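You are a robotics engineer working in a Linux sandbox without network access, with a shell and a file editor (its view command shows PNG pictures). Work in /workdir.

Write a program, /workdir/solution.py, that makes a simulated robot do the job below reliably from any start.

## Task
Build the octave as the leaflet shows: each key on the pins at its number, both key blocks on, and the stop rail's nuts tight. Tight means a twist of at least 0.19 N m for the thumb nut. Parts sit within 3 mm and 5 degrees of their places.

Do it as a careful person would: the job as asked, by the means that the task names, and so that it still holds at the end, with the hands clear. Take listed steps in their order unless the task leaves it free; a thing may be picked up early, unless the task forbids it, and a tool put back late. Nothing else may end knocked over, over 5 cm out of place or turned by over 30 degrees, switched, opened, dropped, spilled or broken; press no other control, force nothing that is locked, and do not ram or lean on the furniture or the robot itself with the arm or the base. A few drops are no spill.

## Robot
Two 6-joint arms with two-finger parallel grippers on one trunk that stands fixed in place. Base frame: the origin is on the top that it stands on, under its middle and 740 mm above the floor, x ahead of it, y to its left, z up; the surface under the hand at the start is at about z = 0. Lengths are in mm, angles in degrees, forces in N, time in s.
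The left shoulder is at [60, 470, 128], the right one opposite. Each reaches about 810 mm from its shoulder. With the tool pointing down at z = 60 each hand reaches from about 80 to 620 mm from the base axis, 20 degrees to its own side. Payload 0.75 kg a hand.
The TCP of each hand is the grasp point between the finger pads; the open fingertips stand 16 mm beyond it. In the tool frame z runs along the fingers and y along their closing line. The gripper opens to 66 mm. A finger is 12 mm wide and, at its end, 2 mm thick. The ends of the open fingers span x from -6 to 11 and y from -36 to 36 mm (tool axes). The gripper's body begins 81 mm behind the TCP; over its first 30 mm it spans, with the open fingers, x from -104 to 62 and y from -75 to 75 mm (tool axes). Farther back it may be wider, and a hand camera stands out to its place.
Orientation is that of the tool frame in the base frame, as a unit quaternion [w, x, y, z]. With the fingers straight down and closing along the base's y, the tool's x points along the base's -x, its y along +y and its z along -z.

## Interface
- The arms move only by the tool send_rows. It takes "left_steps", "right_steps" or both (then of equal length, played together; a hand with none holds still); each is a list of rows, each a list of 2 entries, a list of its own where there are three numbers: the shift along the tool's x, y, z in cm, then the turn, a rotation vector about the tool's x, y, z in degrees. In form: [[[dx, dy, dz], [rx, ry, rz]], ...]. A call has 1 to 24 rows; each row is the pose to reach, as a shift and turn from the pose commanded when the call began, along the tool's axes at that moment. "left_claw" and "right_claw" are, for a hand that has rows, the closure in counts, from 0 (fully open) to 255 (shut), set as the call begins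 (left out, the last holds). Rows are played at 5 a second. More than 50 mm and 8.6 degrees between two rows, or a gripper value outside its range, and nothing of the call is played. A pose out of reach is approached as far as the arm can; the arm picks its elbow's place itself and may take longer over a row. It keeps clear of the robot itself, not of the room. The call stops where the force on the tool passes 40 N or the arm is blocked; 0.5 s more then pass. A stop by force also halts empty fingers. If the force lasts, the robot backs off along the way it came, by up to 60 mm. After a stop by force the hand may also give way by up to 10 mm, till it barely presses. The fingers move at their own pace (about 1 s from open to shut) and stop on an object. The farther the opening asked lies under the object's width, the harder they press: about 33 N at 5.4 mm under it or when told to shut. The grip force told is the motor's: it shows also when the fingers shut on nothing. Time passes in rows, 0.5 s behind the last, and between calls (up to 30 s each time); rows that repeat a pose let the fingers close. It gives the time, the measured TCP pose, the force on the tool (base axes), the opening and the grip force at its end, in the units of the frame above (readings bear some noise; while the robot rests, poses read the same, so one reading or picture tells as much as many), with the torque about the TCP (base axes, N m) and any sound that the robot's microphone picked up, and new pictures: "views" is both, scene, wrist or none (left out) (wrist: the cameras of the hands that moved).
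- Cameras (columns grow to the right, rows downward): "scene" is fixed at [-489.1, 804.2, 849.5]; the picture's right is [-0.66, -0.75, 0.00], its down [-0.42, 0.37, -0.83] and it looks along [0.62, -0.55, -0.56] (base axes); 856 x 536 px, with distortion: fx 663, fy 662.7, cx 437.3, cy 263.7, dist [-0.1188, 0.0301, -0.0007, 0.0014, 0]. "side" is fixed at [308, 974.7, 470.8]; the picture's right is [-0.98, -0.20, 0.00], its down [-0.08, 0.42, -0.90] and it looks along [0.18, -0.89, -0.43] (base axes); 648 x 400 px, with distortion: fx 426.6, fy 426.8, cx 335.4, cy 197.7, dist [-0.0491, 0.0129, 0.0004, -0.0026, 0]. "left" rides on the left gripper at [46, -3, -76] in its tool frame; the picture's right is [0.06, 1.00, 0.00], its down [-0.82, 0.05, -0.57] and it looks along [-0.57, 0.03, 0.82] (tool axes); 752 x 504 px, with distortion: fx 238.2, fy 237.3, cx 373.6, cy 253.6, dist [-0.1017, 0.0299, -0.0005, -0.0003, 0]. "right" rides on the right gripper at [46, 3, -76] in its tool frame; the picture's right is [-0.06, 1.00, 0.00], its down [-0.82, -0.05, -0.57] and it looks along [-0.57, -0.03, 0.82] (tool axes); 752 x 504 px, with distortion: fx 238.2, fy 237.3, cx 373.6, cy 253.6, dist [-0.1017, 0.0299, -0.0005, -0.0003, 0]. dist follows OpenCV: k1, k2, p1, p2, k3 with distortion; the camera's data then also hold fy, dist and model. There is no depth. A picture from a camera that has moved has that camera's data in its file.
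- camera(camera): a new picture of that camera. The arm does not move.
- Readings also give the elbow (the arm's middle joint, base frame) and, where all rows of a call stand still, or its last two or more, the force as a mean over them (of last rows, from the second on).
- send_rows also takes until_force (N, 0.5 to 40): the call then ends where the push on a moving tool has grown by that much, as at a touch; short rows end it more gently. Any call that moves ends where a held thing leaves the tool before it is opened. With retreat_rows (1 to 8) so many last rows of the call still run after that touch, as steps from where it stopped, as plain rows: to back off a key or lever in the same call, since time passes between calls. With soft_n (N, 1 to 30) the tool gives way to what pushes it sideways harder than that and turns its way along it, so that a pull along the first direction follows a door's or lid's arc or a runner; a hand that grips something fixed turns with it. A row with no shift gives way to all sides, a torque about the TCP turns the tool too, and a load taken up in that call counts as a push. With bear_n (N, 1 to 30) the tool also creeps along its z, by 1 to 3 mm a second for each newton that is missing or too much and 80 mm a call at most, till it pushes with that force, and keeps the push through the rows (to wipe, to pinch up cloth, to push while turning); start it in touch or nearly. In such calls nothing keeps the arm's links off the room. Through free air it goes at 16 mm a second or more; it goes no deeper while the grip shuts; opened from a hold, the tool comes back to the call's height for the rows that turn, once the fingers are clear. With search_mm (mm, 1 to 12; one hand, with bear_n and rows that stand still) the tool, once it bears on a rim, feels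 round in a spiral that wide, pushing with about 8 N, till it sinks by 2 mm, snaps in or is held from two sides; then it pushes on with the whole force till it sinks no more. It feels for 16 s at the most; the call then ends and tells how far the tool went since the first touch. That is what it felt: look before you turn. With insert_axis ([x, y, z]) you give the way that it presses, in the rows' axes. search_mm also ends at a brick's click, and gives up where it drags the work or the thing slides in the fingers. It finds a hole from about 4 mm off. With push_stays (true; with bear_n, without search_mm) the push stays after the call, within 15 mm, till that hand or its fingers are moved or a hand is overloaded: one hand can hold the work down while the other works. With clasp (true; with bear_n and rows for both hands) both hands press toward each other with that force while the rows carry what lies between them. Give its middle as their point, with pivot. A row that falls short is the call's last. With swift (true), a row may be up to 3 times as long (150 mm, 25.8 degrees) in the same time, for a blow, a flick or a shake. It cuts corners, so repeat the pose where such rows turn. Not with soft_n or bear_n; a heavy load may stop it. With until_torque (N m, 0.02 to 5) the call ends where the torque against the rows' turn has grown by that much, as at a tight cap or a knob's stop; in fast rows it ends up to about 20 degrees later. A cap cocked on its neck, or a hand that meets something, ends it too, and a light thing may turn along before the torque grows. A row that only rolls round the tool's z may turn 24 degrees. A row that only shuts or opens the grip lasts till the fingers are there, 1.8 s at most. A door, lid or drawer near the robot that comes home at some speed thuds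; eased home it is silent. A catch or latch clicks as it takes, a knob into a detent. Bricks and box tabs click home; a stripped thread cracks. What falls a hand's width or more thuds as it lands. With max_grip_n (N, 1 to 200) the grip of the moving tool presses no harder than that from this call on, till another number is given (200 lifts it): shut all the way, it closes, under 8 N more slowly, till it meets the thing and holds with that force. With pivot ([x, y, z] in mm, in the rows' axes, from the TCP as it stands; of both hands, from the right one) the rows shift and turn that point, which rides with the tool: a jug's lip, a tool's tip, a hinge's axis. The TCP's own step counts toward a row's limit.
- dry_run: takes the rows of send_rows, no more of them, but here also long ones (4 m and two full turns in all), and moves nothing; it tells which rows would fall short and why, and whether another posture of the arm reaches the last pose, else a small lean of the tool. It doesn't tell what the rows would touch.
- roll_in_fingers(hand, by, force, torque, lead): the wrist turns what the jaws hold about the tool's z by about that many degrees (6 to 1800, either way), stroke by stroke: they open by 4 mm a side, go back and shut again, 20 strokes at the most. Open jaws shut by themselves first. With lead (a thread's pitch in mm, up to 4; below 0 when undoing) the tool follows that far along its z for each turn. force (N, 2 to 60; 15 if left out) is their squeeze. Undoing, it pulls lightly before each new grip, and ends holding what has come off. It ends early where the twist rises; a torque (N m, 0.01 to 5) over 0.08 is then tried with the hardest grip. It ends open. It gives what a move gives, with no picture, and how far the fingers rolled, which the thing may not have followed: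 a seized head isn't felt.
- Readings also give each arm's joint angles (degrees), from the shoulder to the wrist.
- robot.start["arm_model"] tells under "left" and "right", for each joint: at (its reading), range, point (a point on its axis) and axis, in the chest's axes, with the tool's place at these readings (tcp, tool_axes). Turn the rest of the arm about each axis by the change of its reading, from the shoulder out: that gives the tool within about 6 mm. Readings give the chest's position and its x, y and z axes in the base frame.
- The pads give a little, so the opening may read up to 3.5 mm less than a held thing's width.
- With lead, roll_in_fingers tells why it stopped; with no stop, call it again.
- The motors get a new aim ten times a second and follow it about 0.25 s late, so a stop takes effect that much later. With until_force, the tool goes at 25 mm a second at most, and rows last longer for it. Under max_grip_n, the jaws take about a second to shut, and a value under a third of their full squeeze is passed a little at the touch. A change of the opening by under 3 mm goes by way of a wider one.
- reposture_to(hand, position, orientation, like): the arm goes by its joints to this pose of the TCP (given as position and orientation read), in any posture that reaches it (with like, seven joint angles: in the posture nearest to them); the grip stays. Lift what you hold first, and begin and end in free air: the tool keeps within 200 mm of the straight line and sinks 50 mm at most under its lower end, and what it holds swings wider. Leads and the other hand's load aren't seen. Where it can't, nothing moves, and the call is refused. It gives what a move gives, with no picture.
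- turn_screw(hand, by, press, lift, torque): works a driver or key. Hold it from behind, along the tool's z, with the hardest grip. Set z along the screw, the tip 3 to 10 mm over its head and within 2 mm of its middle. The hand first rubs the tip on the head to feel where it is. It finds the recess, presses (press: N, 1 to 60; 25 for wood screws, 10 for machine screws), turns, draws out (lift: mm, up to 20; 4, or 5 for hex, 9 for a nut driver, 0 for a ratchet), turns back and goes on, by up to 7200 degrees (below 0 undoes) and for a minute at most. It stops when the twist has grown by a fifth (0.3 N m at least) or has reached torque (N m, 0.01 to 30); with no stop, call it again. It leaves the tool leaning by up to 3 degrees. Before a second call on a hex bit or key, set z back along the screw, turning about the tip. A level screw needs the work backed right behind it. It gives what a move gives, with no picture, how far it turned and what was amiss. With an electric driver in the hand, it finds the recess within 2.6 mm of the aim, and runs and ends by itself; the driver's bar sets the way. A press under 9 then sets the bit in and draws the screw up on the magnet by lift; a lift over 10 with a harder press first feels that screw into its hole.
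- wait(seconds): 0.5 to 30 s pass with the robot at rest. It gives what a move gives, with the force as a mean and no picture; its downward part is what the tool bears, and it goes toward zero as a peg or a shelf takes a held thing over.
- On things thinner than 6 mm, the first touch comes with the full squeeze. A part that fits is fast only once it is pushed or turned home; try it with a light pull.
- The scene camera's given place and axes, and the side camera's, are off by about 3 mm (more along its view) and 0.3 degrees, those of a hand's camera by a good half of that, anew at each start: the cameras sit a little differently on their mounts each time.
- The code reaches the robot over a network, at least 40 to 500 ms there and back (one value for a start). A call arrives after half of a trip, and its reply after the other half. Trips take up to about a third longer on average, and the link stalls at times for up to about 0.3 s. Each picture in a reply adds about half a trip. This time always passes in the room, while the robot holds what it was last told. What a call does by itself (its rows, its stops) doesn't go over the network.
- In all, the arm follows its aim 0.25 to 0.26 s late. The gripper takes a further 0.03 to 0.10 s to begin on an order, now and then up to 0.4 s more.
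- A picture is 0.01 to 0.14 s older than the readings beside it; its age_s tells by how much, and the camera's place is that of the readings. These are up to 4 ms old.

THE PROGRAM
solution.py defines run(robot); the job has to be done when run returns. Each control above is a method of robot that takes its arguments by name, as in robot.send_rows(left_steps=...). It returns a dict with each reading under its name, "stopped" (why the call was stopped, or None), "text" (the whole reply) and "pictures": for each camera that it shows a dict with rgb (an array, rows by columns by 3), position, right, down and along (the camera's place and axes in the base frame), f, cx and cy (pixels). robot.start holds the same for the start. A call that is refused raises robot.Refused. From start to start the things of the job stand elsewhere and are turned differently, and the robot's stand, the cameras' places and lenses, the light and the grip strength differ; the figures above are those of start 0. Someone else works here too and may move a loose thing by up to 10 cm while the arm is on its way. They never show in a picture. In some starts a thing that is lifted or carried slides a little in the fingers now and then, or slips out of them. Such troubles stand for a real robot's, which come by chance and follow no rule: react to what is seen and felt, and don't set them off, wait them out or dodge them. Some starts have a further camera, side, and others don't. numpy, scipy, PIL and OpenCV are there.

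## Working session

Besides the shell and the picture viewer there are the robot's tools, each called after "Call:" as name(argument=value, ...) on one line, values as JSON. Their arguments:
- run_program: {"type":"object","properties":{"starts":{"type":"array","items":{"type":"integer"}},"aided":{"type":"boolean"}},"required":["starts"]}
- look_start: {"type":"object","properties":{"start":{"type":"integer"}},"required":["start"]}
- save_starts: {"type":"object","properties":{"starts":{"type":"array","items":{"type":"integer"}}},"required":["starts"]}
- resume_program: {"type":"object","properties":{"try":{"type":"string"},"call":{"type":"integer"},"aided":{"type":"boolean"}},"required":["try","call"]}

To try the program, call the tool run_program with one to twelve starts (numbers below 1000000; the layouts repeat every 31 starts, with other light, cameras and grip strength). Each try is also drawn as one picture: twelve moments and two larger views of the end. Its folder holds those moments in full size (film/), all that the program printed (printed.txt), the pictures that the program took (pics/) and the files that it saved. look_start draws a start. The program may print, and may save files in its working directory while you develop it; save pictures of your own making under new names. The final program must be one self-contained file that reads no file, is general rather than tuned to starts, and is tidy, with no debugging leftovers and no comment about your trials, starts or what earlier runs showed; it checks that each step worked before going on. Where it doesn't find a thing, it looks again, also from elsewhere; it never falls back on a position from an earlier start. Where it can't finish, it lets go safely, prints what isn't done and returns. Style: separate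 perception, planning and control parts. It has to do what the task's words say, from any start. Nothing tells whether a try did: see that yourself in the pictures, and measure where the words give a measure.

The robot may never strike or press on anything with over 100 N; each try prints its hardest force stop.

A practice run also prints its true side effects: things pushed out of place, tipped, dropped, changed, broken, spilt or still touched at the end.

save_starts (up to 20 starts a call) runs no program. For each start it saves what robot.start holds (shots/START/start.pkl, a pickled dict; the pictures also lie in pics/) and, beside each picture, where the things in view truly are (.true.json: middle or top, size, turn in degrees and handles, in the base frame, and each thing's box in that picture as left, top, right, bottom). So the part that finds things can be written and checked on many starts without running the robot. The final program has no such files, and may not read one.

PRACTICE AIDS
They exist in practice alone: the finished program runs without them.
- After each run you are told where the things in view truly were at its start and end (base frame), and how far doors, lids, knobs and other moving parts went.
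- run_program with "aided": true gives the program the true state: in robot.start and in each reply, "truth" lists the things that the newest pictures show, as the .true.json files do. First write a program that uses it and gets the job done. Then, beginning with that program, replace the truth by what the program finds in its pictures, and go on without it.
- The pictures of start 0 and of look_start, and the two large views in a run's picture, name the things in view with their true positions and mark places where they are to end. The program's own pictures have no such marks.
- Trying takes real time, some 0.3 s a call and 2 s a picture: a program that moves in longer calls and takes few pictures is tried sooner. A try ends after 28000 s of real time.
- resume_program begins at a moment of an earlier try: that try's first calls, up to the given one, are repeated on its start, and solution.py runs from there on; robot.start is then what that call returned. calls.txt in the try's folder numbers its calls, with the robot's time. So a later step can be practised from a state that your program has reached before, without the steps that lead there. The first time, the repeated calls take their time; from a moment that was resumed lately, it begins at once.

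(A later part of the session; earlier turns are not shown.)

```bash
cd /workdir && cat src/44_others.py src/45_fallen.py src/46_scene.py
```

```text
# ----------------------------------------------------------------------------
# Perception: the blocks, the rail, the nuts and the walls, all told from the green mat
# ----------------------------------------------------------------------------


def redness(colours):
    return np.log((colours[..., 0].clip(0) + 12) / (colours[..., 1].clip(0) + 12))


def against_mat(colours, valid):
    """How much redder, bluer and darker than the mat each point of a view is."""
    red, green, blue = np.moveaxis(np.log(colours.clip(0) + 12), -1, 0)
    layers = red - green, blue - green, -green
    mat = valid & (layers[0] < np.percentile(layers[0][valid], 15) + 0.08)
    return [layer - np.median(layer[mat]) for layer in layers]


def block_colour(red, blue, dark):
    """Black, or the grey of a sheen on black."""
    grey = np.minimum(np.minimum(1.5 - np.abs(red - 0.28) / 0.12, blue / 0.06), (dark + 0.8) / 0.4)
    return np.clip(np.maximum(dark / 0.7, grey), 0, 1)


def rail_colour(red, blue, dark):
    return np.clip(red / 0.7, 0, 1) * np.clip(1.0 + 0.5 * dark, 0.5, 1)


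def brass_colour(red, blue, dark):
    return np.clip(red / 0.3, 0, 1)


def bar_places(picture, z, length, width, colour, ignore, count):
    """Rough poses of level rectangles of that size and colour, the clearest first."""
    step = 2.0
    colours, valid, points = near_view(picture, z, step, 1.4 * picture.eye[2])
    if valid.sum() < 500:
        return []
    layers = np.dstack([colour(*against_mat(colours, valid)) * valid, valid]).astype(np.float32)
    size, long, wide = layers.shape[0], round(length / step), round(width / step)
    peaks = []
    for yaw in np.arange(0, 180, 600 / length) if length > width else [0]:
        spin = cv2.getRotationMatrix2D((size / 2, size / 2), -yaw, 1)
        turned = cv2.warpAffine(layers, spin, (size, size))

        def mean(rows, columns, offset=(0, 0), unseen=0.3):
            total = np.roll(cv2.blur(turned, (columns, rows)), offset, (0, 1))
            return (total[..., 0] + 0.2 * unseen) / (total[..., 1] + 0.2)
        sides = [mean(long, 4, (0, k * (wide // 2 + 4))) for k in (1, -1)]
        ends = [mean(4, wide, (k * (long // 2 + 4), 0)) for k in (1, -1)]
        merit = mean(long - 2, wide - 2, unseen=0.0) - 0.3 * sum(sides) - 0.15 * sum(ends)
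        tops = np.argwhere((merit > 0.15) & (merit >= cv2.dilate(merit, np.ones((9, 9)))))
        for (row, column), (c, r) in zip(tops, np.c_[tops[:, ::-1], np.ones(len(tops))] @ cv2.invertAffineTransform(spin).T):
            peaks.append((merit[row, column], *(points[0, 0, :2] + step * np.array([r, c])), yaw))
    chosen = []
    for _, x, y, yaw in sorted(peaks, reverse=True):
        if len(chosen) < count and all(norm(p[:2, 3] - (x, y)) > 25 for p in chosen) and not ignore((x, y, z - 3)):
            chosen.append(flat(x, y, yaw))
    return chosen


def either_way(shape, pictures, guesses, blockers=()):
    """The fits of the shape as guessed and turned end for end, the better one first."""
    fits = [[], []]
    for guess in guesses:
        for found, way in zip(fits, (np.eye(4), TURNED)):
            found += [fit_shape(shape, pictures, guess @ way @ shift(x), STANDING, (8, 5, 3, 2, 1.5), blockers) for x in (-7, 0, 7)]
        best = sorted((max(found, key=long_share) for found in fits), key=long_share, reverse=True)
        if long_share(best[0]) > 0.8:
            break
    return best


def long_share(fit):
    return (fit.share + end_share(fit)) / 2


def end_share(fit):
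    """The share of the samples near a long part's ends that lie on edges."""
    hits = np.concatenate([m.hits(fit.pose)[np.abs(m.points[:, 0]) > 55] for m in fit.matches])
    return hits.sum() / (len(hits) + 3)


def block_silhouette(picture, guess):
    """The pose near the guess at which a block covers the dark patch there best, and how well (up to 1)."""
    clear = clear_view(picture)
    dark = block_colour(*against_mat(cv2.blur(picture.rgb, (3, 3)), clear))
    inside = np.array([(x, y, z) for x in range(-66, 67, 12) for y in (-15, 0, 15) for z in (4, 36 + min(8, x + 66))])
    ring = [(x, y) for x in range(-72, 73, 12) for y in (-26, 26)] + [(x, y) for x in (-80, 80) for y in range(-18, 19, 4)]
    outside = np.array([(x, y, z) for x, y in ring for z in (0, BLOCK_HEIGHT)], float)
    eye, solid = apply(inv(guess), picture.eye), BLOCK.solids[0]
    outside = outside[~solid.hides(2 * outside - eye, eye, 3.0)]
    poses = np.array([guess @ flat(x, y, yaw) for x in range(-40, 41, 4) for y in range(-27, 28, 3) for yaw in range(-12, 13, 4)])

    def darkness(points, unseen):
        pixels = picture.pixels(points @ poses[:, :3, :3].transpose(0, 2, 1) + poses[:, None, :3, 3])
        column, row = np.moveaxis(np.clip(np.round(pixels), 0, np.array(clear.shape[::-1]) - 1).astype(int), -1, 0)
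        return np.where(picture.inside(pixels) & clear[row, column], dark[row, column], unseen).mean(1)
    merit = darkness(inside, 0.6) - 0.6 * darkness(outside, 0.4)
    return poses[merit.argmax()], merit.max()


def find_blocks(picture, ignore):
    """Fits to what may be key blocks."""
    fits = []
    for place in bar_places(picture, BLOCK_HEIGHT, 140, 40, block_colour, ignore, 3):
        place, merit = block_silhouette(picture, place)
        if merit > 0.55 and all(norm(place[:2, 3] - fit.pose[:2, 3]) > 30 for fit in fits):
            fit = either_way(BLOCK, [picture], [place @ shift(y=y) for y in (0, -7, 7)])[0]
            fits += [fit] if fit.seen >= 70 and (merit > 0.78 or long_share(fit) > 0.71) else []
    return fits


def find_rails(picture, ignore):
    fits = [either_way(RAIL, [picture], [place])[0]
            for place in bar_places(picture, RAIL_HEIGHT, 240, 14, rail_colour, ignore, 2)]
    return [fit for fit in fits if fit.good(110, 0.85)]


def find_nuts(picture, ignore):
    fits = [fit_shape(NUT, [picture], place, LYING, (4, 2.5, 1.5))
            for place in bar_places(picture, NUT_HEIGHT, 22, 22, brass_colour, ignore, 5)]
    return [fit for fit in fits if fit.good(55, 0.85)]


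def mat_edge(picture, start, direction):
    """How far the mat reaches from a point in a direction, or None if its edge is not in view."""
    heading = np.degrees(np.arctan2(direction[1], direction[0]))
    colours, valid, _ = top_view(picture, flat(*start, heading), (0, 260), (-120, 120), 0.0, 2.0)
    if valid[:30].sum() < 300:
        return None
    red = redness(colours)
    green = red < np.median(red[:30][valid[:30]]) + 0.17
    seen = valid.sum(1)
    beyond = (seen >= 15) & ((green & valid).sum(1) < 0.15 * seen)
    lasting = np.flatnonzero(np.convolve(beyond, np.ones(10), "valid") == 10)
    return 2.0 * lasting[0] if len(lasting) else None


class Walls:
    """The walls at the right and the back, taken to be near till the mat's edges have been seen."""

    def __init__(self):
        self.right, self.back = -590.0, 740.0
        self._right_edges, self._back_edges = [], []

    def measure(self, picture):
        if picture.eye[1] < -400:
            self._right_edges += filter(None, [mat_edge(picture, (450, -480), (0, -1))])
        self._back_edges += filter(None, [mat_edge(picture, (640, np.sign(picture.eye[1]) * 450), (1, 0))])
        if self._right_edges:
            self.right = min(-580.0, -475 - np.median(self._right_edges))
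        if self._back_edges:
            self.back = max(730.0, 635 + np.median(self._back_edges))

    def solids(self):
        return [Solid(box_corners((-300, -900, 0), (1000, self.right, 900))),
                Solid(box_corners((self.back, -900, 0), (1000, 900, 900)))]


# ----------------------------------------------------------------------------
# Perception: parts that have fallen, and may lie on their side or on top of other things
# ----------------------------------------------------------------------------


def round_spots(picture, radii):
    """Spots that are darker than a ring of one of these radii round them, as points 13 mm over the table."""
    colours, valid, points = near_view(picture, 13.0, 1.0, 1.2 * picture.eye[2])
    red = np.log(cv2.GaussianBlur(colours[..., 0], (0, 0), 1.2).clip(0) + 15)
    rings = [[np.roll(red, np.round(radius * np.array([np.cos(a), np.sin(a)])).astype(int), (0, 1))
              for a in np.arange(8) * np.pi / 4] for radius in radii]
    depth = cv2.GaussianBlur(np.max(np.min(rings, 1), 0) - red, (0, 0), 1.0)
    peaks = valid & (depth > 0.12) & (depth >= cv2.dilate(depth, np.ones((9, 9))))
    return points[peaks][np.argsort(-depth[peaks])[:40]]


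def spots_in_space(pictures, finder, height, ignore):
    """Where the spots that two of the pictures show lie in space; then those of one picture, at the given height."""
    heights = np.r_[height, np.arange(4.0, 104.0, 1.5)]
    rays = []
    for picture in pictures:
        sights = finder(picture) - picture.eye
        rays.append(picture.eye + sights * ((heights[:, None] - picture.eye[2]) / sights[:, 2])[..., None])
    found = []
    for first, second in combinations(rays, 2):
        misses = norm(first[:, :, None] - second[:, None], axis=3)
        found += [(first[misses[:, i, j].argmin(), i] + second[misses[:, i, j].argmin(), j]) / 2
                  for i, j in np.argwhere(misses.min(0) < 1.8)]
    chosen = []
    for spot in chain(found, *(ray[0] for ray in rays)):
        if all(norm(spot - other) > 5 for other in chosen) and not ignore(spot):
            chosen.append(spot)
    return chosen


def tilted_guesses(pictures, key, spot, anchor, roll, yaws):
    """Poses that put this point of a key on the spot, each with how well the pictures' edges bear it out."""
    guesses = []
    for pitch in range(-15, 16, 3):
        tilted = shift(z=spot[2]) @ turn("y", pitch) @ turn("x", roll) @ shift(*np.negative(anchor))
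        if key.corners(tilted)[:, 2].min() > -9:
            shape = Shape()
            shape.include(key.shape_at(tilted), tilted)
            places = np.c_[np.broadcast_to(spot[:2], (len(yaws), 2)), yaws]
            rating, coverage = np.transpose([rate_places(shape, picture, places, 2, 70) for picture in pictures], (1, 0, 2))
            merit = ((rating * coverage).sum(0) + 0.1) / (coverage.sum(0) + 0.4)
            guesses.append((merit.max(), flat(*places[merit.argmax()]) @ tilted))
    return guesses


def fit_anyhow(part, pictures, guess, **options):
    """Fit a part that may lie at any slant."""
    spread = (5, 5, 5, 2, 2, 0.1) if part.shape is NUT else (8, 8, 8, 20, 4, 4)
    fit = fit_shape(part.shape_at(guess), pictures, guess, spread, pivot=part.middle, **options)
    if quarter_turns(fit.pose) != quarter_turns(guess):
        fit = fit_shape(part.shape_at(fit.pose), pictures, fit.pose, spread, pivot=part.middle, **options)
    return fit


def fallen_key_fits(pictures, key, ignore):
    """Fits of the key to what shows its lead weight or its mortise, in about the direction that it had."""
    yaws = yaw_of(key.last_seen) + np.arange(-50, 51, 1.0)
    guesses = []
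    for spot in spots_in_space(pictures, partial(round_spots, radii=(8, 10.5)), 13.0, ignore):
        for sign in (1, -1):
            guesses += tilted_guesses(pictures, key, spot, (LEAD_X, 6.3 * sign, LEAD_Z), 90 * sign, yaws)
    for spot in spots_in_space(pictures, mortise_spots, BUTTON_TOP, ignore):
        guesses += tilted_guesses(pictures, key, spot, (balance_pin_x(key.number), 0, BUTTON_TOP), 0, yaws)
    best = [guess for _, guess in sorted(guesses, key=lambda pair: -pair[0])[:8]]
    rolled = [key.rolled(guess, roll) for guess in best[:4] for roll in (-30, 30)]
    return [fit_anyhow(key, pictures, guess) for guess in best + rolled]


def fallen_nut_fits(pictures, nut, ignore):
    """Fits of the nut, either way up, to what shows its hole, and on its rim to brass on the mat."""
    guesses = []
    for spot in spots_in_space(pictures, partial(round_spots, radii=(4.5, 6, 7.5)), NUT_HEIGHT, ignore):
        guesses += [shift(*spot - NUT_HEIGHT * UP) @ way for way in (np.eye(4), FLIPPED)]
    for place in distinct_places(pictures, NUT_HEIGHT, 22, 22, brass_colour, ignore):
        guesses += [place @ turn("z", yaw) @ nut.resting(90) for yaw in range(0, 360, 30)]
    fits = [fit_anyhow(nut, pictures, guess, reaches=(4, 2.5, 1.5)) for guess in guesses]
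    return [fit for fit in fits if is_brass(pictures, fit.pose)]


def is_brass(pictures, nut):
    points = apply(nut, prism_corners(0, 0, 8.5, NUT_HEIGHT - RIM_HEIGHT, NUT_HEIGHT))
    colours = np.concatenate([picture.colours(points)[picture.shows(points)] for picture in pictures]).clip(0) + 10
    return len(colours) > 8 and np.median(colours[:, 0] / colours[:, 2]) > 1.6


def distinct_places(pictures, *bar):
    places = []
    for place in chain(*(bar_places(picture, *bar, 2) for picture in pictures)):
        if all(norm(place[:2, 3] - other[:2, 3]) > 10 for other in places):
            places.append(place)
    return places


def fallen_block_fits(pictures, block, ignore):
    """Fits of the block to a dark thing that lies on the mat or on keys, on each of its long faces."""
    def fits_at(places, reaches):
        middles = [place @ TURNED if abs(wrapped(yaw_of(place) - yaw_of(block.last_seen))) > 90 else place for place in places]
        return [fit_anyhow(block, pictures, middle @ turn("x", 90 * quarter) @ shift(*-block.middle), reaches=reaches)
                for middle in middles for quarter in range(4)]
    places = [shift(z=top - 22) @ place for top in (44, 68)
              for place in distinct_places(pictures, top, 142, 44, block_colour, ignore)[:4]]
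    best = max(fits_at(places, (12, 8, 5, 3, 2, 1.5)), key=long_share, default=None)
    if best is None:
        return []
    middle = best.pose @ shift(*block.middle) @ turn("x", -90 * quarter_turns(best.pose))
    return fits_at([middle @ shift(x) for x in (0, -5, 5)], (5, 3, 2, 1.5))


def felt_contrast(pictures, rail, quarter):
    """How much redder the middle of the face that is so many quarter turns from the rail's foot is than its ends."""
    face = rail @ shift(z=RAIL_HEIGHT / 2) @ turn("x", 90 * quarter) @ shift(z=-6 - quarter % 2)
    lines = [apply(face, np.linspace((x0, 0, 0), (x1, 0, 0), 12)) for x0, x1 in ((-117, -89), (-80, 80), (89, 117))]
    contrasts = []
    for picture in pictures:
        if unit(face[:3, 3] - picture.eye) @ face[:3, 2] > 0.3:
            before, middle, after = (redness(picture.colours(line))[picture.shows(line)] for line in lines)
            contrasts += [np.median(middle) - np.median(np.r_[before, after])] if min(len(middle), len(before) + len(after)) > 5 else []
    return np.median(contrasts) if contrasts else None


def toppled_rail_fits(pictures, rail, ignore):
    """Fits of the rail to what lies on the mat, on its foot or on its flank."""
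    return [fit_anyhow(rail, pictures, place @ shift(x) @ rail.resting(roll), reaches=(8, 5, 3, 2, 1.5))
            for place in distinct_places(pictures, RAIL_HEIGHT, 240, 14, rail_colour, ignore)[:3]
            for x in (-7, 0, 7) for roll in (0, 90)]


# ----------------------------------------------------------------------------
# Perception: what is known of the scene
# ----------------------------------------------------------------------------

NEARBY = (4, 4, 2, 0.4, 0.4, 1.5)
IN_HAND = (3, 0.7, 2, 1.2, 5, 0.8)
NUT_IN_HAND = (2, 0.7, 2, 0.2, 0.5, 0.1)


class Load:
    """A part in a hand, with its pose in the tool's axes."""

    def __init__(self, arm, part, in_hand):
        self.arm, self.part, self.in_hand = arm, part, in_hand
        self.share = 0.95

    def tool_for(self, placement):
        return placement @ inv(self.in_hand)


class Scene:
    """The frame, the parts and the walls, kept up to date from pictures."""

    def __init__(self, shoulders, walls):
        self.parts = parts_in_order()
        self.frame = None
        self.assembly = FRAME
        self.walls = walls
        self.robot = [Solid(prism_corners(20, 0, 55, 0, 900))]
        for x, y, _ in shoulders:
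            self.robot += [Solid(prism_corners(x, y, radius, 0, top)) for radius, top in ((112, 20), (74, 82), (52, 175))]

    def loose(self):
        return [part for part in self.parts if part.seat is None]

    def missing(self):
        return [part for part in self.loose() if part.pose is None]

    def set_seat(self, part, seat):
        """Note that the part sits on the frame or, with None, that it does not."""
        part.seat, part.pose = seat, None
        self.assembly = self.assembled()

    def assembled(self, but=None):
        """The frame with the parts that are on it, as one shape."""
        shape = Shape()
        shape.include(FRAME, np.eye(4))
        for part in self.parts:
            if part.seat is not None and part is not but:
                shape.include(part.shape, part.seat, 0.5 if part.number else 0.1)
        return shape

    def things(self, but=None):
        """The solids of the frame with all that is on it, and of the loose parts."""
        lying = [solid for part in self.loose() if part is not but and part.pose is not None
                 for solid in part.shape.body(part.pose)]
        return self.assembly.body(self.frame) + lying

    def obstacles(self, but=None):
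        return self.things(but) + placed(PINS, self.frame) + self.robot

    def surroundings(self):
        """The walls, and the room behind the frame that the leaflet stands in."""
        leaflet = [(x + 0.25 * z, y, z) for x in (182, 400) for y in (-270, 270) for z in (0, 320)]
        return [Solid(leaflet).placed(flat(*self.frame[:2, 3], 0)), *self.walls.solids()]

    def find_frame(self, picture, blockers=()):
        """Update the frame's pose; returns whether the picture shows it."""
        fit = fit_shape(self.assembly, [picture], self.frame, NEARBY, blockers=blockers, expected=levelled(self.frame))
        if not fit.good(60, 0.62):
            yaws = yaw_of(self.frame) + np.arange(-24, 25, 3.0)
            fit = search_frame(self.assembly, picture.behind(blockers), self.frame[:2, 3], 114, yaws, NEARBY)
        if fit.good(60, 0.62):
            self.frame = fit.pose
        return fit.good(60, 0.62)

    def track(self, part, picture):
        """Refine the pose of a loose part; returns whether it is about where it was."""
        spread = STANDING if part.shape is BLOCK else (10, 10, 2, 0.5, 0.5, 5)
        things = self.things(but=part)
        for offsets, enough in (((0,), 0.93), ((0, -5, 5), 0.85), ((0, -5, 5, -11, 11), 0)):
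            guesses = [part.pose @ shift(x, y) for x in offsets for y in offsets]
            fit = best_fit(part.shape, [picture], guesses, spread, blockers=things)
            if fit.good(40, enough):
                break
        other = part.number and self.number_of(picture, fit.pose, KEYS) not in (None, part.number)
        found = fit.good(40, 0.7 if part.shape is BLOCK else 0.78) and not other
        if found:
            part.seen_at(fit.pose)
        return found

    def find_seated(self, part, pictures):
        """The pose of a part that was let go on its seat, or None if the pictures do not show it there."""
        self.find_frame(pictures[-1])
        others = self.assembled(but=part).body(self.frame)
        guesses = [self.frame @ shift(z=height) @ part.seat for height in (0, 3, 6, 10)]
        spread = (0.6, 0.6, 4, 0.1, 0.1, 0.1) if part.shape is NUT else (1, 1, 4, 1, 2, 1)
        fit = best_fit(part.shape, pictures, guesses, spread, blockers=others)
        return fit.pose if fit.good(25, 0.55) else None

    def in_place(self, part, placement):
        if placement is None:
            return False
        error = to_twist(inv(self.frame @ part.seat) @ placement)
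        corners = np.concatenate([solid.corners for solid in part.shape.solids])
        return norm(error[:3]) < 2.8 and norm(apply(from_twist(error), corners) - corners, axis=1).max() < 4.5

    def track_load(self, load, picture):
        """Update how the part lies in the hand; returns whether it was seen there."""
        pivot = apply(inv(load.in_hand), (2.5, 0, 16))
        before = picture.tool @ load.in_hand
        spread = NUT_IN_HAND if load.part.shape is NUT else IN_HAND
        fit = fit_shape(load.part.shape, [picture], before, spread, (4, 2.5, 1.5), pivot=pivot)
        for slides, drops, pitches in (((0, -4, 4), (0, -4), (0,)), ((0, -6, 6), (0, -3, -7), (0, -5, 5, -10, 10, -16, 16))):
            if fit.good(25, load.share - 0.06):
                break
            guesses = [before @ shift(*pivot) @ shift(x, 0, z) @ turn("y", pitch) @ shift(*-pivot)
                       for x in slides for z in drops for pitch in (pitches[:1] if load.part.shape is NUT else pitches)]
            other = best_fit(load.part.shape, [picture], guesses, spread, pivot=pivot)
            fit = other if other.good(25, fit.share + 0.04) else fit
        if fit.good(25, 0.55):
            load.in_hand, load.share = inv(picture.tool) @ fit.pose, fit.share
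        return fit.good(25, 0.55)

    def discover(self, picture):
        """Look in the picture for the parts that are missing. Returns what needs a closer look:
        the shapes and poses of blocks, and of keys whose number could not be read."""
        wanted = {part.shape for part in self.missing()}
        hints = []
        for fit, kind in find_keys(picture, self._taken) if wanted - {BLOCK, RAIL, NUT} else ():
            if not self.name_key(picture, fit.pose, kind):
                hints.append((KEY_SHAPES[kind[0]], fit.pose))
        for shape, finder in ((RAIL, find_rails), (NUT, find_nuts), (BLOCK, find_blocks)):
            for fit in finder(picture.behind(self.things() + self.robot), self._taken) if shape in wanted else ():
                if shape is BLOCK:
                    hints.append((shape, fit.pose))
                else:
                    self.assign(shape, fit.pose)
        self.walls.measure(picture)
        return hints

    def assign(self, shape, placement):
        """Take the thing that lies there for a missing part of that shape, by its side if there are two."""
        side = "left" if placement[1, 3] > self.frame[1, 3] else "right"
        wanted = [part for part in self.missing() if part.shape is shape]
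        if wanted and not self._taken(placement[:3, 3]):
            max(wanted, key=lambda part: part.side == side).seen_at(placement)

    def name_key(self, picture, placement, kind):
        """Take the key that lies there for the one whose number it bears; returns whether that was legible."""
        number = self.number_of(picture, placement, kind)
        if number and self.parts[number - 1].seat is None:
            self.parts[number - 1].seen_at(placement)
        return number is not None

    def examine(self, shape, placement, pictures):
        """Settle from closer pictures what a hint is; returns whether they were enough for that."""
        if shape is not BLOCK:
            keys = find_keys(pictures[-1], lambda spot: norm(spot[:2] - placement[:2, 3]) > 40)
            return any([self.name_key(pictures[-1], fit.pose, kind) for fit, kind in keys])
        outline = block_silhouette(pictures[0].behind(self.things()), placement)[0]
        guesses = [placement, *(outline @ shift(y=y) for y in (0, -7, 7))]
        best, other = either_way(BLOCK, pictures, guesses, self.things())
        sure = best.good(80, 0.7) and end_share(best) > max(0.62, end_share(other) + 0.25 / len(pictures))
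        if sure:
            self.assign(BLOCK, best.pose)
        return sure or best.share < 0.45

    @staticmethod
    def number_of(picture, key, kind):
        """The number printed on a key, if the picture shows it beyond doubt."""
        matches, worth = read_label(picture, key)
        second, best = sorted(kind, key=lambda number: matches[number - 1])[-2:]
        clear = worth > 0.25 and matches[best - 1] > max(0.8, matches[second - 1] + 0.025)
        return best if clear else None

    def on_frame(self, point):
        return (np.abs(apply(inv(self.frame), point)[:2]) < (180, 132)).all()

    def _taken(self, spot):
        """Whether something known, or the leaflet, stands at this spot, or it is off the table."""
        point = np.array([spot[0], spot[1], 6.0])
        beyond = point[0] > self.walls.back + 30 or point[1] < self.walls.right - 60
        solids = self.things() + self.robot + self.surroundings()[:1]
        return beyond or self.on_frame(point) or any(solid.depth(point) > -5 for solid in solids)
```

```bash
cd /workdir && cat src/48_plan.py
```

```text
# ----------------------------------------------------------------------------
# Planning: grips, places to set a part down, and ways through the air
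# ----------------------------------------------------------------------------

SAFE_HEIGHT = 100.0
PICK_HOVER = 30.0
LEAST_EASE = 4.0
PICK_CLEARANCE, RELEASE_CLEARANCE = 14.0, 6.0
TABLE = Solid(box_corners((-300, -900, -50), (1000, 900, 0)))


class Plan:
    """One move of a part by one arm, from its source to a seat on the frame or else to a free spot,
    to which it is carried or slid."""

    def __init__(self, cost, arm, source, grip, seat=None, spot=None, slide=False):
        self.cost, self.arm, self.source, self.grip = cost, arm, source, grip
        self.seat, self.spot, self.slide = seat, spot, slide


def hand_solids(tool, opening):
    return finger_shape(round(opening)).body(tool) + placed(HAND_BODY, tool)


def crowding(tool, opening, obstacles):
    """A cost that grows as the fingers or the hand's body come near other things."""
    fingers = gap(finger_shape(round(opening)).body(tool), obstacles, 5.0)
    body = gap(placed(HAND_BODY, tool), [TABLE, *obstacles], 20.0)
    return 0.1 * (5 - fingers) ** 2 + 0.02 * (20 - body) ** 2


def strain(arm, part, tool, lift):
    """A cost for a pose near the arm's limits or like one from which the part got nowhere;
    infinite if the arm has no room for corrections there."""
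    ease = arm.ease(tool, lift)
    if ease <= LEAST_EASE:
        return np.inf
    likeness = sum(np.exp(-norm(to_twist(inv(tool) @ other) / (60, 60, 60, 25, 25, 25)) ** 2) for other in part.dead_ends)
    return 0.04 * max(0.0, 10 - ease) ** 2 + 0.015 * max(0.0, 46 - arm.kinematics.base_gap(tool)) ** 2 + 4 * likeness


def over_seat(part, seat, height):
    """The part's pose in the frame at a height over its seat. Low down, a key's front is
    dipped, so that it is on its front pin too before the fingers let go."""
    if not part.number or height > 20:
        return shift(z=height) @ seat
    dip = np.clip(np.degrees((height - 3.5) / 155), 0, 2.5)
    return shift(z=height) @ seat @ shift(balance_pin_x(part.number)) @ turn("y", -dip) @ shift(-balance_pin_x(part.number))


def release_height(scene, part, seat, grip):
    """How low over its seat the part can be brought before the opened fingers touch its neighbours."""
    neighbours = scene.assembly.solids + PINS
    fingers = finger_shape(round(part.width + RELEASE_CLEARANCE))
    for height in np.arange(0.0, 20.0):
        if gap(fingers.body(over_seat(part, seat, height) @ grip), neighbours, 1.0) >= 1.0:
            return height
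    return 20.0


def stages(scene, part, seat, grip):
    """The heights over its seat at which the part is checked while it is lowered; at the last it is let go."""
    if part.shape is NUT:
        return [THREAD_START - 0.5]
    lowest = release_height(scene, part, seat, grip)
    return [part.entry - 8, lowest] if lowest < part.entry - 10 else [lowest]


def seeking_way(part, seat, top, bottom):
    """Poses in the frame that lead slowly down while swaying about, so that the part finds its pins."""
    sway = np.array([1.5, 1.3, 0.35 if part.shape is not NUT else 0.0])
    heights = np.linspace(top, bottom, 44)
    return [over_seat(part, seat, height) @ flat(*(sway * np.sin(np.array([0.9, 1.27, 0.55]) * step)))
            for step, height in enumerate(heights)]


def pick_options(scene, arm, part, placement, grips):
    """The ways in which the arm can take the part lying so, the plainest grips first:
    the grip's own cost, the whole cost, the part's pose as it is gripped, and the grip."""
    obstacles = scene.obstacles(but=part) + scene.surroundings()
    for cost, grip in grips:
        for source in (placement @ turned for turned in part.turns):
            extra = strain(arm, part, source @ grip, PICK_HOVER)
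            if extra < np.inf:
                yield cost, cost + extra + crowding(source @ grip, part.width + PICK_CLEARANCE, obstacles), source, grip


def cheaper(cost, plan):
    return cost < (plan.cost if plan else np.inf)


def plan_seating(scene, arm, part, placement):
    """The best way for this arm to bring the part lying so to its seat, or None."""
    best = None
    for least, cost, source, grip in pick_options(scene, arm, part, placement, part.grips):
        if not cheaper(least, best):
            break
        for seat in part.seats if cheaper(cost, best) else ():
            total = cost + strain(arm, part, scene.frame @ seat @ grip, part.entry + 10)
            total += seating_cost(scene, part, seat, grip) if cheaper(total, best) else 0.0
            if cheaper(total, best):
                best = Plan(total, arm, source, grip, seat=seat)
    return best


def seating_cost(scene, part, seat, grip):
    if part.shape is NUT:
        return (1 + unit(seat[:2, 3]) @ seat[:2, 0]) / 2
    highest = 11.0 if part.number else 6.0
    height = release_height(scene, part, seat, grip)
    body = gap(placed(HAND_BODY, seat @ grip), scene.assembly.solids + PINS, 12.0)
    return 0.1 * height + max(0.0, height - highest) + 0.05 * (12 - body) ** 2


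def free_spots(scene, part, yaws, near):
    """Poses on the table where the part would lie clear of everything, the nearest first."""
    obstacles = scene.obstacles(but=part) + scene.surroundings()
    spots = [flat(x, y, yaw) for x in range(150, 500, 30) for y in range(-450, 451, 30) for yaw in yaws]
    for spot in sorted(spots, key=lambda spot: norm(spot[:2, 3] - near)):
        if not scene.on_frame(spot[:3, 3]) and gap(part.shape.body(spot), obstacles, 25.0) >= 25.0:
            yield spot


def stopovers(scene, part, taker):
    """Where the part can be laid down for the arm that is to seat it. For a nut, the top of a
    key block may be the only such place that both hands reach."""
    seat = scene.frame @ part.seats[0]
    near = (260, scene.frame[1, 3] + taker.outward * (170 if part.shape is NUT else 260))
    yaws = range(0, 360, 45) if part.shape is NUT else [yaw_of(seat) + yaw for yaw in (0, 180, 90)]
    spots = list(islice(free_spots(scene, part, yaws, near), 80))
    for block in scene.parts if part.shape is NUT else ():
        if block.shape is BLOCK and block.seat is not None:
            spots += [scene.frame @ block.seat @ flat(10, 0, yaw, BLOCK_HEIGHT) for yaw in yaws]
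    return spots


def plan_fetch(scene, arms, part):
    """The best way to bring the part to a spot from which it can be seated, or None."""
    seat = scene.frame @ part.seats[0]
    if part.shape is NUT:
        taker = min(arms, key=lambda arm: norm(arm.kinematics.shoulder - seat[:3, 3]))
    else:
        taker = next(arm for arm in arms if arm.side == part.side)
    options = {}
    for arm in arms:
        for _, cost, source, grip in pick_options(scene, arm, part, part.pose, part.fetch_grips):
            key = (arm, id(grip)) if part.shape is NUT else len(options)
            if key not in options or cost < options[key].cost:
                options[key] = Plan(cost, arm, source, grip)
    obstacles = scene.obstacles(but=part) + scene.surroundings()
    best = None
    for rank, spot in enumerate(stopovers(scene, part, taker)):
        for option in sorted(options.values(), key=lambda option: option.cost):
            cost, tool = option.cost + 0.02 * rank, spot @ option.grip
            if not cheaper(cost, best):
                break
            cost += strain(option.arm, part, tool, PICK_HOVER)
            cost += crowding(tool, part.width + PICK_CLEARANCE, obstacles) if cheaper(cost, best) else 0.0
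            onward = plan_seating(scene, taker, part, spot) if cheaper(cost, best) else None
            if onward and onward.cost < 10:
                best = Plan(cost, option.arm, option.source, option.grip, spot=spot)
    return best


def plan_slide(scene, arms, part):
    """The best way to draw the part by its end over the table to a spot from which it can be seated, or None."""
    obstacles = scene.obstacles(but=part) + scene.surroundings()
    room = min(8.0, gap(part.shape.body(part.pose), obstacles, 8.0) - 0.5)
    options = [Plan(cost, arm, source, grip) for arm in arms
               for _, cost, source, grip in pick_options(scene, arm, part, part.pose, part.slide_grips)]
    best = None
    for step in sorted(product(range(-180, 181, 30), repeat=2), key=norm):
        for option in sorted(options, key=lambda option: option.cost)[:6]:
            cost, spot = option.cost + norm(step) / 60, shift(*step) @ option.source
            way = [shift(*np.multiply(step, share)) @ option.source for share in np.linspace(0.1, 1, 10)]
            cost += strain(option.arm, part, spot @ option.grip, PICK_HOVER) if cheaper(cost, best) else 0.0
            if cheaper(cost, best) and all(gap(part.shape.body(place), obstacles, room) >= room for place in way):
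                cost += max(crowding(place @ option.grip, part.width, obstacles) for place in way)
                onward = plan_seating(scene, option.arm, part, spot)
                if onward and cheaper(cost + onward.cost, best):
                    best = Plan(cost + onward.cost, option.arm, option.source, option.grip, spot=spot, slide=True)
    return best


def plan_move(scene, arms, part):
    """Straight to the seat if that goes well, else by way of a better spot."""
    plans = [plan_seating(scene, arm, part, part.pose) for arm in arms]
    best = min(filter(None, plans), key=lambda plan: plan.cost + 2 * (plan.arm.side != part.side), default=None)
    for planner in (plan_fetch, plan_slide):
        if best is None or best.cost >= 10:
            plan = planner(scene, arms, part)
            best = plan if plan and cheaper(plan.cost + 3, best) else best
    return best


def plan_way(scene, arm, goal, load=None):
    """Poses that lead the hand to the goal: up, across over everything on the table, and down.
    Wide turns are made where there is room for them."""
    carried = hand_solids(np.eye(4), arm.opening()) + (load.part.shape.body(load.in_hand) if load else [])
    tall = scene.surroundings() + scene.robot

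    def raised(tool):
        lowest = min(solid.low[2] for solid in placed(carried, tool))
        return arm.within_reach(shift(z=max(0.0, SAFE_HEIGHT - lowest)) @ tool)

    def in_the_open(tool, turned=0.0, x=310):
        level = turn("z", turned) @ tool
        return raised(pose(level[:3, :3], (x, arm.outward * 290, tool[2, 3])))

    first, last = raised(arm.tool()), raised(goal)
    detours = [[]] + [[in_the_open(tool, 0, x)] for x in (310, 410) for tool in (first, last)]
    detours += [[in_the_open(first, a), in_the_open(last, b)] for a in (0, -35, 35) for b in (0, -35, 35)]
    best, least = None, np.inf
    for detour in detours:
        way = [first, *detour, last, goal]
        route = arm.route(way, 220.0)
        if route is not None:
            squeeze = sum(25 - gap(placed(carried, arm.kinematics.forward(joints)), tall, 25.0) for joints in route)
            if squeeze + len(route) < least:
                best, least = way, squeeze + len(route)
            if squeeze < 1:
                break
    if best is None:
        raise OutOfReach(f"the {arm.side} hand has no way to {goal[:3, 3].round()}")
    return best


def viewpoints(arm, near=None):
    """Hand poses that show the table on the arm's side; those round a given place come first."""
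    outer = 580 if arm.side == "left" else -arm.walls.right - 115
    views = [(430, 170, -90, 0), (430, 320, -90, 0), (430, 460, -90, 0), (570, 440, 0, 0), (280, 460, 0, 10),
             (310, 430, -90, 0), (600, 330, -60, -10), (260, 300, -90, 0), (200, 290, 0, 15), (500, 460, -45, 0),
             (330, 400, -135, 0), (250, 120, -90, 0), (450, 245, -90, 0), (450, 390, -90, 0),
             (500, outer, 0, 5), (300, outer, 0, 10)]
    poses = [hand_pose(x, arm.outward * y, 200, arm.outward * yaw, lean) for x, y, yaw, lean in views]
    return poses if near is None else sorted(poses, key=lambda view: norm(view[:2, 3] - near[:2, 3]))


def close_views(scene, arm, shape, placement):
    """Hand poses that show a key's number from above, or a block's profile from its sides."""
    if shape is BLOCK:
        target, distance = apply(placement, (0, 0, 30)), 105
        attitudes = [(yaw + side, lean) for yaw, lean in ((0, -30), (0, -15), (35, -25), (-35, -25), (0, 0), (60, -20), (-60, -20))
                     for side in (90, -90)]
    else:
        target, distance = apply(placement, (35, 0, STICK_TOP)), 110
        attitudes = [(yaw, lean) for lean in (0, -20, 20) for yaw in (90, -90, 0, 180)]
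    obstacles = scene.obstacles() + scene.surroundings()
    for yaw, lean in attitudes:
        view = hand_pose(*target, yaw_of(placement) + yaw, lean) @ shift(z=-distance)
        near = arm.within_reach(view)
        if norm(near[:3, 3] - view[:3, 3]) < 40 and crowding(near, FULL_OPENING, obstacles) < 0.1 and arm.ease(shift(z=-5) @ near) > LEAST_EASE:
            yield near


def inspection_views(scene, arm, part):
    """Hand poses that show a part on the frame from the front and from the arm's side."""
    middle = scene.frame @ shift(-60, np.clip(part.seat[1, 3], -60, 60))
    return [middle @ hand_pose(-40, 0, 150, 0, -15), middle @ hand_pose(0, arm.outward * 70, 160, arm.outward * -60, -10)]


def calibration_views(arm):
    """Hand poses in the frame's axes that show it from many sides."""
    views = [(-70, 30, 200, 0, 0), (-110, 0, 135, -35, -15), (-20, 70, 135, 30, 5), (-40, 60, 150, -85, 0),
             (-10, 60, 135, -165, 15), (-60, 20, 120, -100, -20)]
    return [hand_pose(x, arm.outward * y, z, arm.outward * yaw, lean) for x, y, z, yaw, lean in views]
```

```bash
cd /workdir && cat src/50_arm.py
```

```text
# ----------------------------------------------------------------------------
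# Control: one arm
# ----------------------------------------------------------------------------

JOINTS = [0, 1, 3, 4, 5, 6]
STRETCH_LIMIT = 594.0
FULL_OPENING, FULL_GRIP = 66.0, 200.0
WALL_CLEARANCE = 60.0

# The robot keeps these points of the hand (tool axes) away from the cylinders (radius, top) of the arm's base.
HAND_POINTS = np.array([(x, sign * y, z) for sign in (1, -1) for x, y, z in (
    (0, 28, -9), (13, 42, -55), (-13, 42, -55), (37, 0, -92), (-87, 11, -116), (1, 63, -93), (0, 35, -200))])
BASE_CYLINDERS = np.array([(107.0, 88.0), (30.0, 169.0)])
BASE_CLEARANCE = 17.0


class Trouble(Exception):
    """A step did not work."""


class OutOfReach(Trouble):
    """The arm does not get to a pose."""


class Kinematics:
    """The chain of joints, angles in degrees."""

    def __init__(self, model, chest):
        self.home = np.array(model["at"])[JOINTS]
        self.limits = np.array(model["range"])[JOINTS]
        self.points = np.array(model["point"])[JOINTS] + chest
        self.axes = unit(np.array(model["axis"])[JOINTS])
        self.home_tool = pose(nearest_rotation(np.array(model["tool_axes"]).T), np.array(model["tcp"]) + chest)
        self.shoulder = self.points[1]
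        self.wrist = apply(inv(self.home_tool), self.points[4])

    def chain(self, joints):
        """The tool's pose, and each joint's axis and a point on it."""
        link, axes, points = np.eye(4), [], []
        for axis, point, angle in zip(self.axes, self.points, np.radians(joints - self.home)):
            axes.append(link[:3, :3] @ axis)
            points.append(apply(link, point))
            rotation = rotation_of(axis * angle)
            link = link @ pose(rotation, point - rotation @ point)
        return link @ self.home_tool, np.array(axes), np.array(points)

    def forward(self, joints):
        return self.chain(joints)[0]

    def inverse(self, goal, joints):
        """The joint angles for the goal that are near the given ones, or None."""
        for _ in range(40):
            tool, axes, points = self.chain(joints)
            error = np.r_[(goal[:3, 3] - tool[:3, 3]) / 200, rotation_vector(goal @ inv(tool))]
            if norm(error) < 1e-6:
                return joints
            slopes = np.r_[np.cross(axes, tool[:3, 3] - points).T / 200, axes.T]
            step = np.degrees(np.linalg.solve(slopes.T @ slopes + 1e-6 * np.eye(6), slopes.T @ error))
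            joints = joints + step * min(1.0, 20 / np.abs(step).max())
        return None

    def solve(self, goal):
        """The joint angles for the goal with the elbow up and the wrist not flipped, or None."""
        def heading(point):
            return np.degrees(np.arctan2(*(point - self.shoulder)[1::-1]))
        swing = wrapped(heading(apply(goal, self.wrist)) - heading(self.points[4]))
        joints = np.array([self.home[0] + swing * np.sign(self.axes[0, 2]), 10, 80, 0, 90, 0])
        tool, axes, _ = self.chain(joints)
        joints[5] = rotation_vector(goal @ inv(tool)) @ axes[5] * 180 / np.pi
        joints = self.inverse(goal, joints)
        return None if joints is None else wrapped(joints)

    def stretch(self, tool):
        return norm(apply(tool, self.wrist) - self.shoulder)

    def upper_arm(self, joints):
        """The elbow, and the bend of the upper arm that stands out behind it."""
        _, axes, points = self.chain(joints)
        reach = points[2] - points[1]
        return np.array([points[2], points[2] - 0.04 * reach - 0.19 * np.cross(axes[1], reach)])

    def base_gap(self, tool):
        """How far the hand is from the arm's own base."""
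        points = apply(tool, HAND_POINTS)
        place = np.c_[norm(points[:, :2] - self.shoulder[:2], axis=1), points[:, 2]]
        beyond = place[:, None] - BASE_CYLINDERS
        return (norm(beyond.clip(0), axis=2) + beyond.max(2).clip(None, 0)).min()

    def gravity(self, joints):
        """Roughly the torque of the arm's weight about each joint, in N m."""
        tool, axes, points = self.chain(joints)
        weights = ((1, (points[1] + points[2]) / 2, 8.0), (2, (points[2] + points[4]) / 2, 9.0),
                   (5, (points[4] + tool[:3, 3]) / 2, 8.0))
        return np.array([sum(force * np.cross(centre - points[j], -UP) @ axes[j]
                             for link, centre, force in weights if link >= j) for j in range(6)]) / 1000


class Friction:
    """By how many degrees each joint's command has to lead it: a sag under the arm's weight,
    and half a dead band in the direction of travel. Both are learnt from the moves."""

    def __init__(self):
        self.values = np.array([[0, 0, 0.16, 0], [-0.07, -0.175, 0.45, 0.1], [0.08, -0.13, 0.21, 0.065],
                                [0, -0.2, 0.12, 0], [0.03, -0.2, 0.22, 0], [0, 0, 0.17, 0]])
        self.doubt = np.array([np.diag(np.square([0.15, 0.05, 0.15, 0.05])) for _ in range(6)])

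    @staticmethod
    def _terms(gravity, direction):
        return np.c_[np.ones(6), gravity, direction, direction * np.abs(gravity)]

    def lead(self, gravity, direction):
        return (self._terms(gravity, direction) * self.values).sum(1)

    def learn(self, gravity, direction, shortfall):
        terms = self._terms(gravity, direction)
        for j in np.flatnonzero(np.abs(direction) > 0.9):
            self.doubt[j] += np.diag(np.square([0.02, 0.002, 0.01, 0.002]))
            gain = self.doubt[j] @ terms[j] / (terms[j] @ self.doubt[j] @ terms[j] + 0.12 ** 2)
            self.values[j] += gain * np.clip(shortfall[j], -0.6, 0.6)
            self.doubt[j] -= np.outer(gain, terms[j] @ self.doubt[j])


class Arm:
    """Moves one hand to true poses. The joint readings are off by constant offsets."""

    def __init__(self, link, side, walls):
        start = link.robot.start
        self.link, self.side, self.walls = link, side, walls
        self.kinematics = Kinematics(start["arm_model"][side], np.array(start["chest position"]))
        self.friction = Friction()
        self.offsets = np.zeros(6)
        self.given_mount = inv(self.read_pose()) @ camera_pose(start["pictures"][side])
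        self.mount = self.given_mount
        self.aim = None
        self.base_clearance = BASE_CLEARANCE
        self.outward = 1 if side == "left" else -1

    def reading(self, name):
        return self.link.readings[f"{self.side}_{name}"]

    def read_pose(self):
        w, x, y, z = self.reading("orientation")
        return pose(Rotation.from_quat([x, y, z, w]).as_matrix(), self.reading("position"))

    def read_joints(self):
        rough = np.array(self.reading("joint angles"))[JOINTS]
        exact = self.kinematics.inverse(self.read_pose(), rough)
        return rough if exact is None or np.abs(exact - rough).max() > 1 else exact

    def tool(self):
        return self.kinematics.forward(self.read_joints() + self.offsets)

    def opening(self):
        return self.reading("grip_width")

    def look(self):
        data = self.link.picture(self.side)
        return self.picture_from(data, self.read_joints(), self.opening())

    def picture_from(self, data, joints, opening):
        tool = self.kinematics.forward(joints + self.offsets)
        picture = Picture(data, tool @ self.mount, finger_shape(round(opening)).body(tool))
        picture.tool, picture.source = tool, (data, joints, opening)
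        return picture

    def route(self, goals, speed, joints=None):
        """Joint angles, one set a row, along straight lines through the goals; None if out of reach."""
        joints = self.read_joints() + self.offsets if joints is None else joints
        rows = [joints]
        for goal in goals:
            legs = (self._leg(rows[-1], goal, speed, way) for way in (0, 1))
            leg = next((leg for leg in legs if leg), None)
            if leg is None:
                return None
            rows += leg
        return np.array(rows)

    def _leg(self, joints, goal, speed, long_way):
        start = self.kinematics.forward(joints)
        heading = wrapped(yaw_of(goal[:, [1]]) - yaw_of(start[:, [1]]))
        heading -= 360 * np.sign(heading) * long_way
        rest = rotation_vector(inv(turn("z", heading) @ start) @ goal)
        travel = goal[:3, 3] - start[:3, 3]
        count = max(norm(travel) / (0.2 * speed), (abs(heading) + np.degrees(norm(rest))) / min(6.5, 0.06 * speed))
        ramp = 3 if count > 3 and speed > 80 else 1
        pace = np.convolve(np.ones(max(1, int(np.ceil(count)))), np.ones(ramp))
        rows, least = [], min(1.5, self.slack(joints) - 0.5)
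        for part in np.cumsum(pace) / pace.sum():
            rotation = (turn("z", heading * part) @ start)[:3, :3] @ rotation_of(rest * part)
            joints = self.kinematics.inverse(pose(rotation, start[:3, 3] + travel * part), joints)
            if joints is None or self.slack(joints) < least:
                return None
            rows.append(joints)
        return rows

    def slack(self, joints):
        """How far the joints stay from their limits, elbow and wrist from being straight, and the arm
        from the wall and from its own base; 3 mm count as a degree."""
        read = joints - self.offsets
        low, high = self.kinematics.limits.T
        return min(*(read - low), *(high - read), read[2] - 12, read[4] - 10, self._room(joints) / 3)

    def _room(self, joints):
        wall = self.kinematics.upper_arm(joints)[:, 1].min() - self.walls.right - WALL_CLEARANCE
        base = self.kinematics.base_gap(self.kinematics.forward(joints - self.offsets)) - self.base_clearance
        return min(wall, base)

    def ease(self, goal, lift=0.0):
        """The least slack at the goal and so far above it; 0 if the hand does not get there."""
        lifted = shift(z=lift) @ goal
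        low = self.kinematics.solve(goal) if self.kinematics.stretch(lifted) <= STRETCH_LIMIT else None
        high = None if low is None else self.kinematics.inverse(lifted, low)
        return 0.0 if high is None else min(self.slack(low), self.slack(high) + 1)

    def within_reach(self, goal):
        """The goal, moved level toward the shoulder or away from it as far as needed to be within reach."""
        out = apply(goal, self.kinematics.wrist) - self.kinematics.shoulder
        excess = norm(out[:2]) - np.sqrt((STRETCH_LIMIT - 2) ** 2 - out[2] ** 2)
        if excess > 0:
            return shift(*(-excess * unit(out[:2]))) @ goal
        for push in range(0, 300, 10):
            moved = shift(*(push * unit(out[:2]))) @ goal
            joints = self.kinematics.solve(moved)
            if joints is not None and self._room(joints) > 18:
                return moved
        return goal

    def move(self, *goals, speed=160.0, opening=None, contact=False, settle=True, **options):
        """Go through the goals. With settle, the joints are left at rest in the middle of their
        dead bands, where they do not creep. With contact, the hand may be held back."""
        self.resume()
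        route = self.route(goals, speed)
        if route is None:
            raise OutOfReach(f"the {self.side} hand cannot reach {goals[-1][:3, 3].round()}")
        direction = np.clip(np.diff(route, axis=0) * len(route) / 0.1, -1, 1)
        gravity = [self.kinematics.gravity(joints) for joints in route]
        plan = [(0, 0.9 * direction[0])] + [(i + 1, way) for i, way in enumerate(direction)]
        plan += [plan[-1]] * 2 + [(len(route) - 1, np.zeros(6))] if settle else []
        rows = [route[i] - self.offsets + self.friction.lead(gravity[i], way) for i, way in plan]
        stopped = self.play([self.kinematics.forward(joints) for joints in rows], opening, **options)
        if settle and not (contact or stopped):
            self.friction.learn(gravity[-1], direction[-1], route[-1] - self.offsets - self.read_joints())
        if stopped and ("out of reach" in stopped or "robot's body" in stopped):
            raise OutOfReach(stopped)
        if stopped and not contact:
            raise Trouble(f"the {self.side} hand was stopped: {stopped}")
        return stopped

    def play(self, aims, opening=None, **options):
        """Send commanded poses as rows; returns why the robot stopped, if it did."""
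        if opening is not None:
            options[f"{self.side}_claw"] = int(np.clip(round(255 * (1 - opening / FULL_OPENING)), 0, 255))
        aims = self._within_row_limits(aims)
        for first in range(0, len(aims), 24):
            chunk = aims[first:first + 24]
            stopped = self._send([to_twist(inv(self.aim) @ aim) for aim in chunk], options)
            if stopped:
                return stopped
        return None

    def _send(self, twists, options):
        rows = [[(twist[:3] / 10).tolist(), twist[3:].tolist()] for twist in twists]
        reply = self.link.call("send_rows", **{f"{self.side}_steps": rows}, **options)
        stopped = reply["stopped"] or next((name for name in reply if "out of reach" in name), None)
        if stopped and "robot's body" in reply["text"]:
            self.base_clearance += 5
        self.aim = None if stopped else self.aim @ from_twist(twists[-1])
        return stopped

    def _within_row_limits(self, aims):
        rows = [self.aim]
        for aim in aims:
            last = rows[-1]
            step = to_twist(inv(last) @ aim)
            count = int(max(norm(step[:3]) / 48, norm(step[3:]) / 8.2)) + 1
            rows += [last @ from_twist(step * (i + 1) / count) for i in range(count)]
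        return rows[1:]

    def resume(self):
        """If the commanded pose is not known, command the one at which the arm stands."""
        if self.aim is not None:
            return
        joints = self.read_joints()
        aim = self.kinematics.forward(joints + self.friction.lead(self.kinematics.gravity(joints), np.zeros(6)))
        x, y, z, w = Rotation.from_matrix(aim[:3, :3]).as_quat()
        self.link.call("reposture_to", hand=self.side, position=aim[:3, 3].tolist(), orientation=[w, x, y, z],
                       like=self.reading("joint angles"))
        self.aim = aim

    def grip(self, opening, force=FULL_GRIP):
        self.resume()
        self.play([self.aim] * 4, opening, max_grip_n=force)
        return self.opening()

    def wrist(self):
        """The wrist's roll; it grows as the hand turns clockwise, seen from behind."""
        return self.read_joints()[5] * np.sign(self.kinematics.axes[5] @ self.kinematics.home_tool[:3, 2])

    def roll(self, degrees, step=22.0, **options):
        """Turn the hand about its own axis; returns whether that ended at the torque given as until_torque."""
        self.resume()
        count = int(abs(degrees) / step) + 1
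        stopped = self._send([np.eye(6)[5] * degrees * min(1.0, (i + 1) / count) for i in range(count + 2)], options)
        if stopped and "torque" not in stopped:
            raise Trouble(f"the {self.side} hand was stopped: {stopped}")
        return bool(stopped)


class Link:
    """The connection to the robot; it keeps the latest readings."""

    def __init__(self, robot):
        self.robot = robot
        self.readings = robot.start

    def call(self, name, **arguments):
        try:
            self.readings = getattr(self.robot, name)(**arguments)
        except self.robot.Refused as refusal:
            raise Trouble(f"{name} was refused: {refusal}") from refusal
        return self.readings

    def picture(self, camera):
        return self.robot.camera(camera=camera)["pictures"][camera]


def camera_pose(data):
    return pose(nearest_rotation(np.c_[data["right"], data["down"], data["along"]]), data["position"])
```

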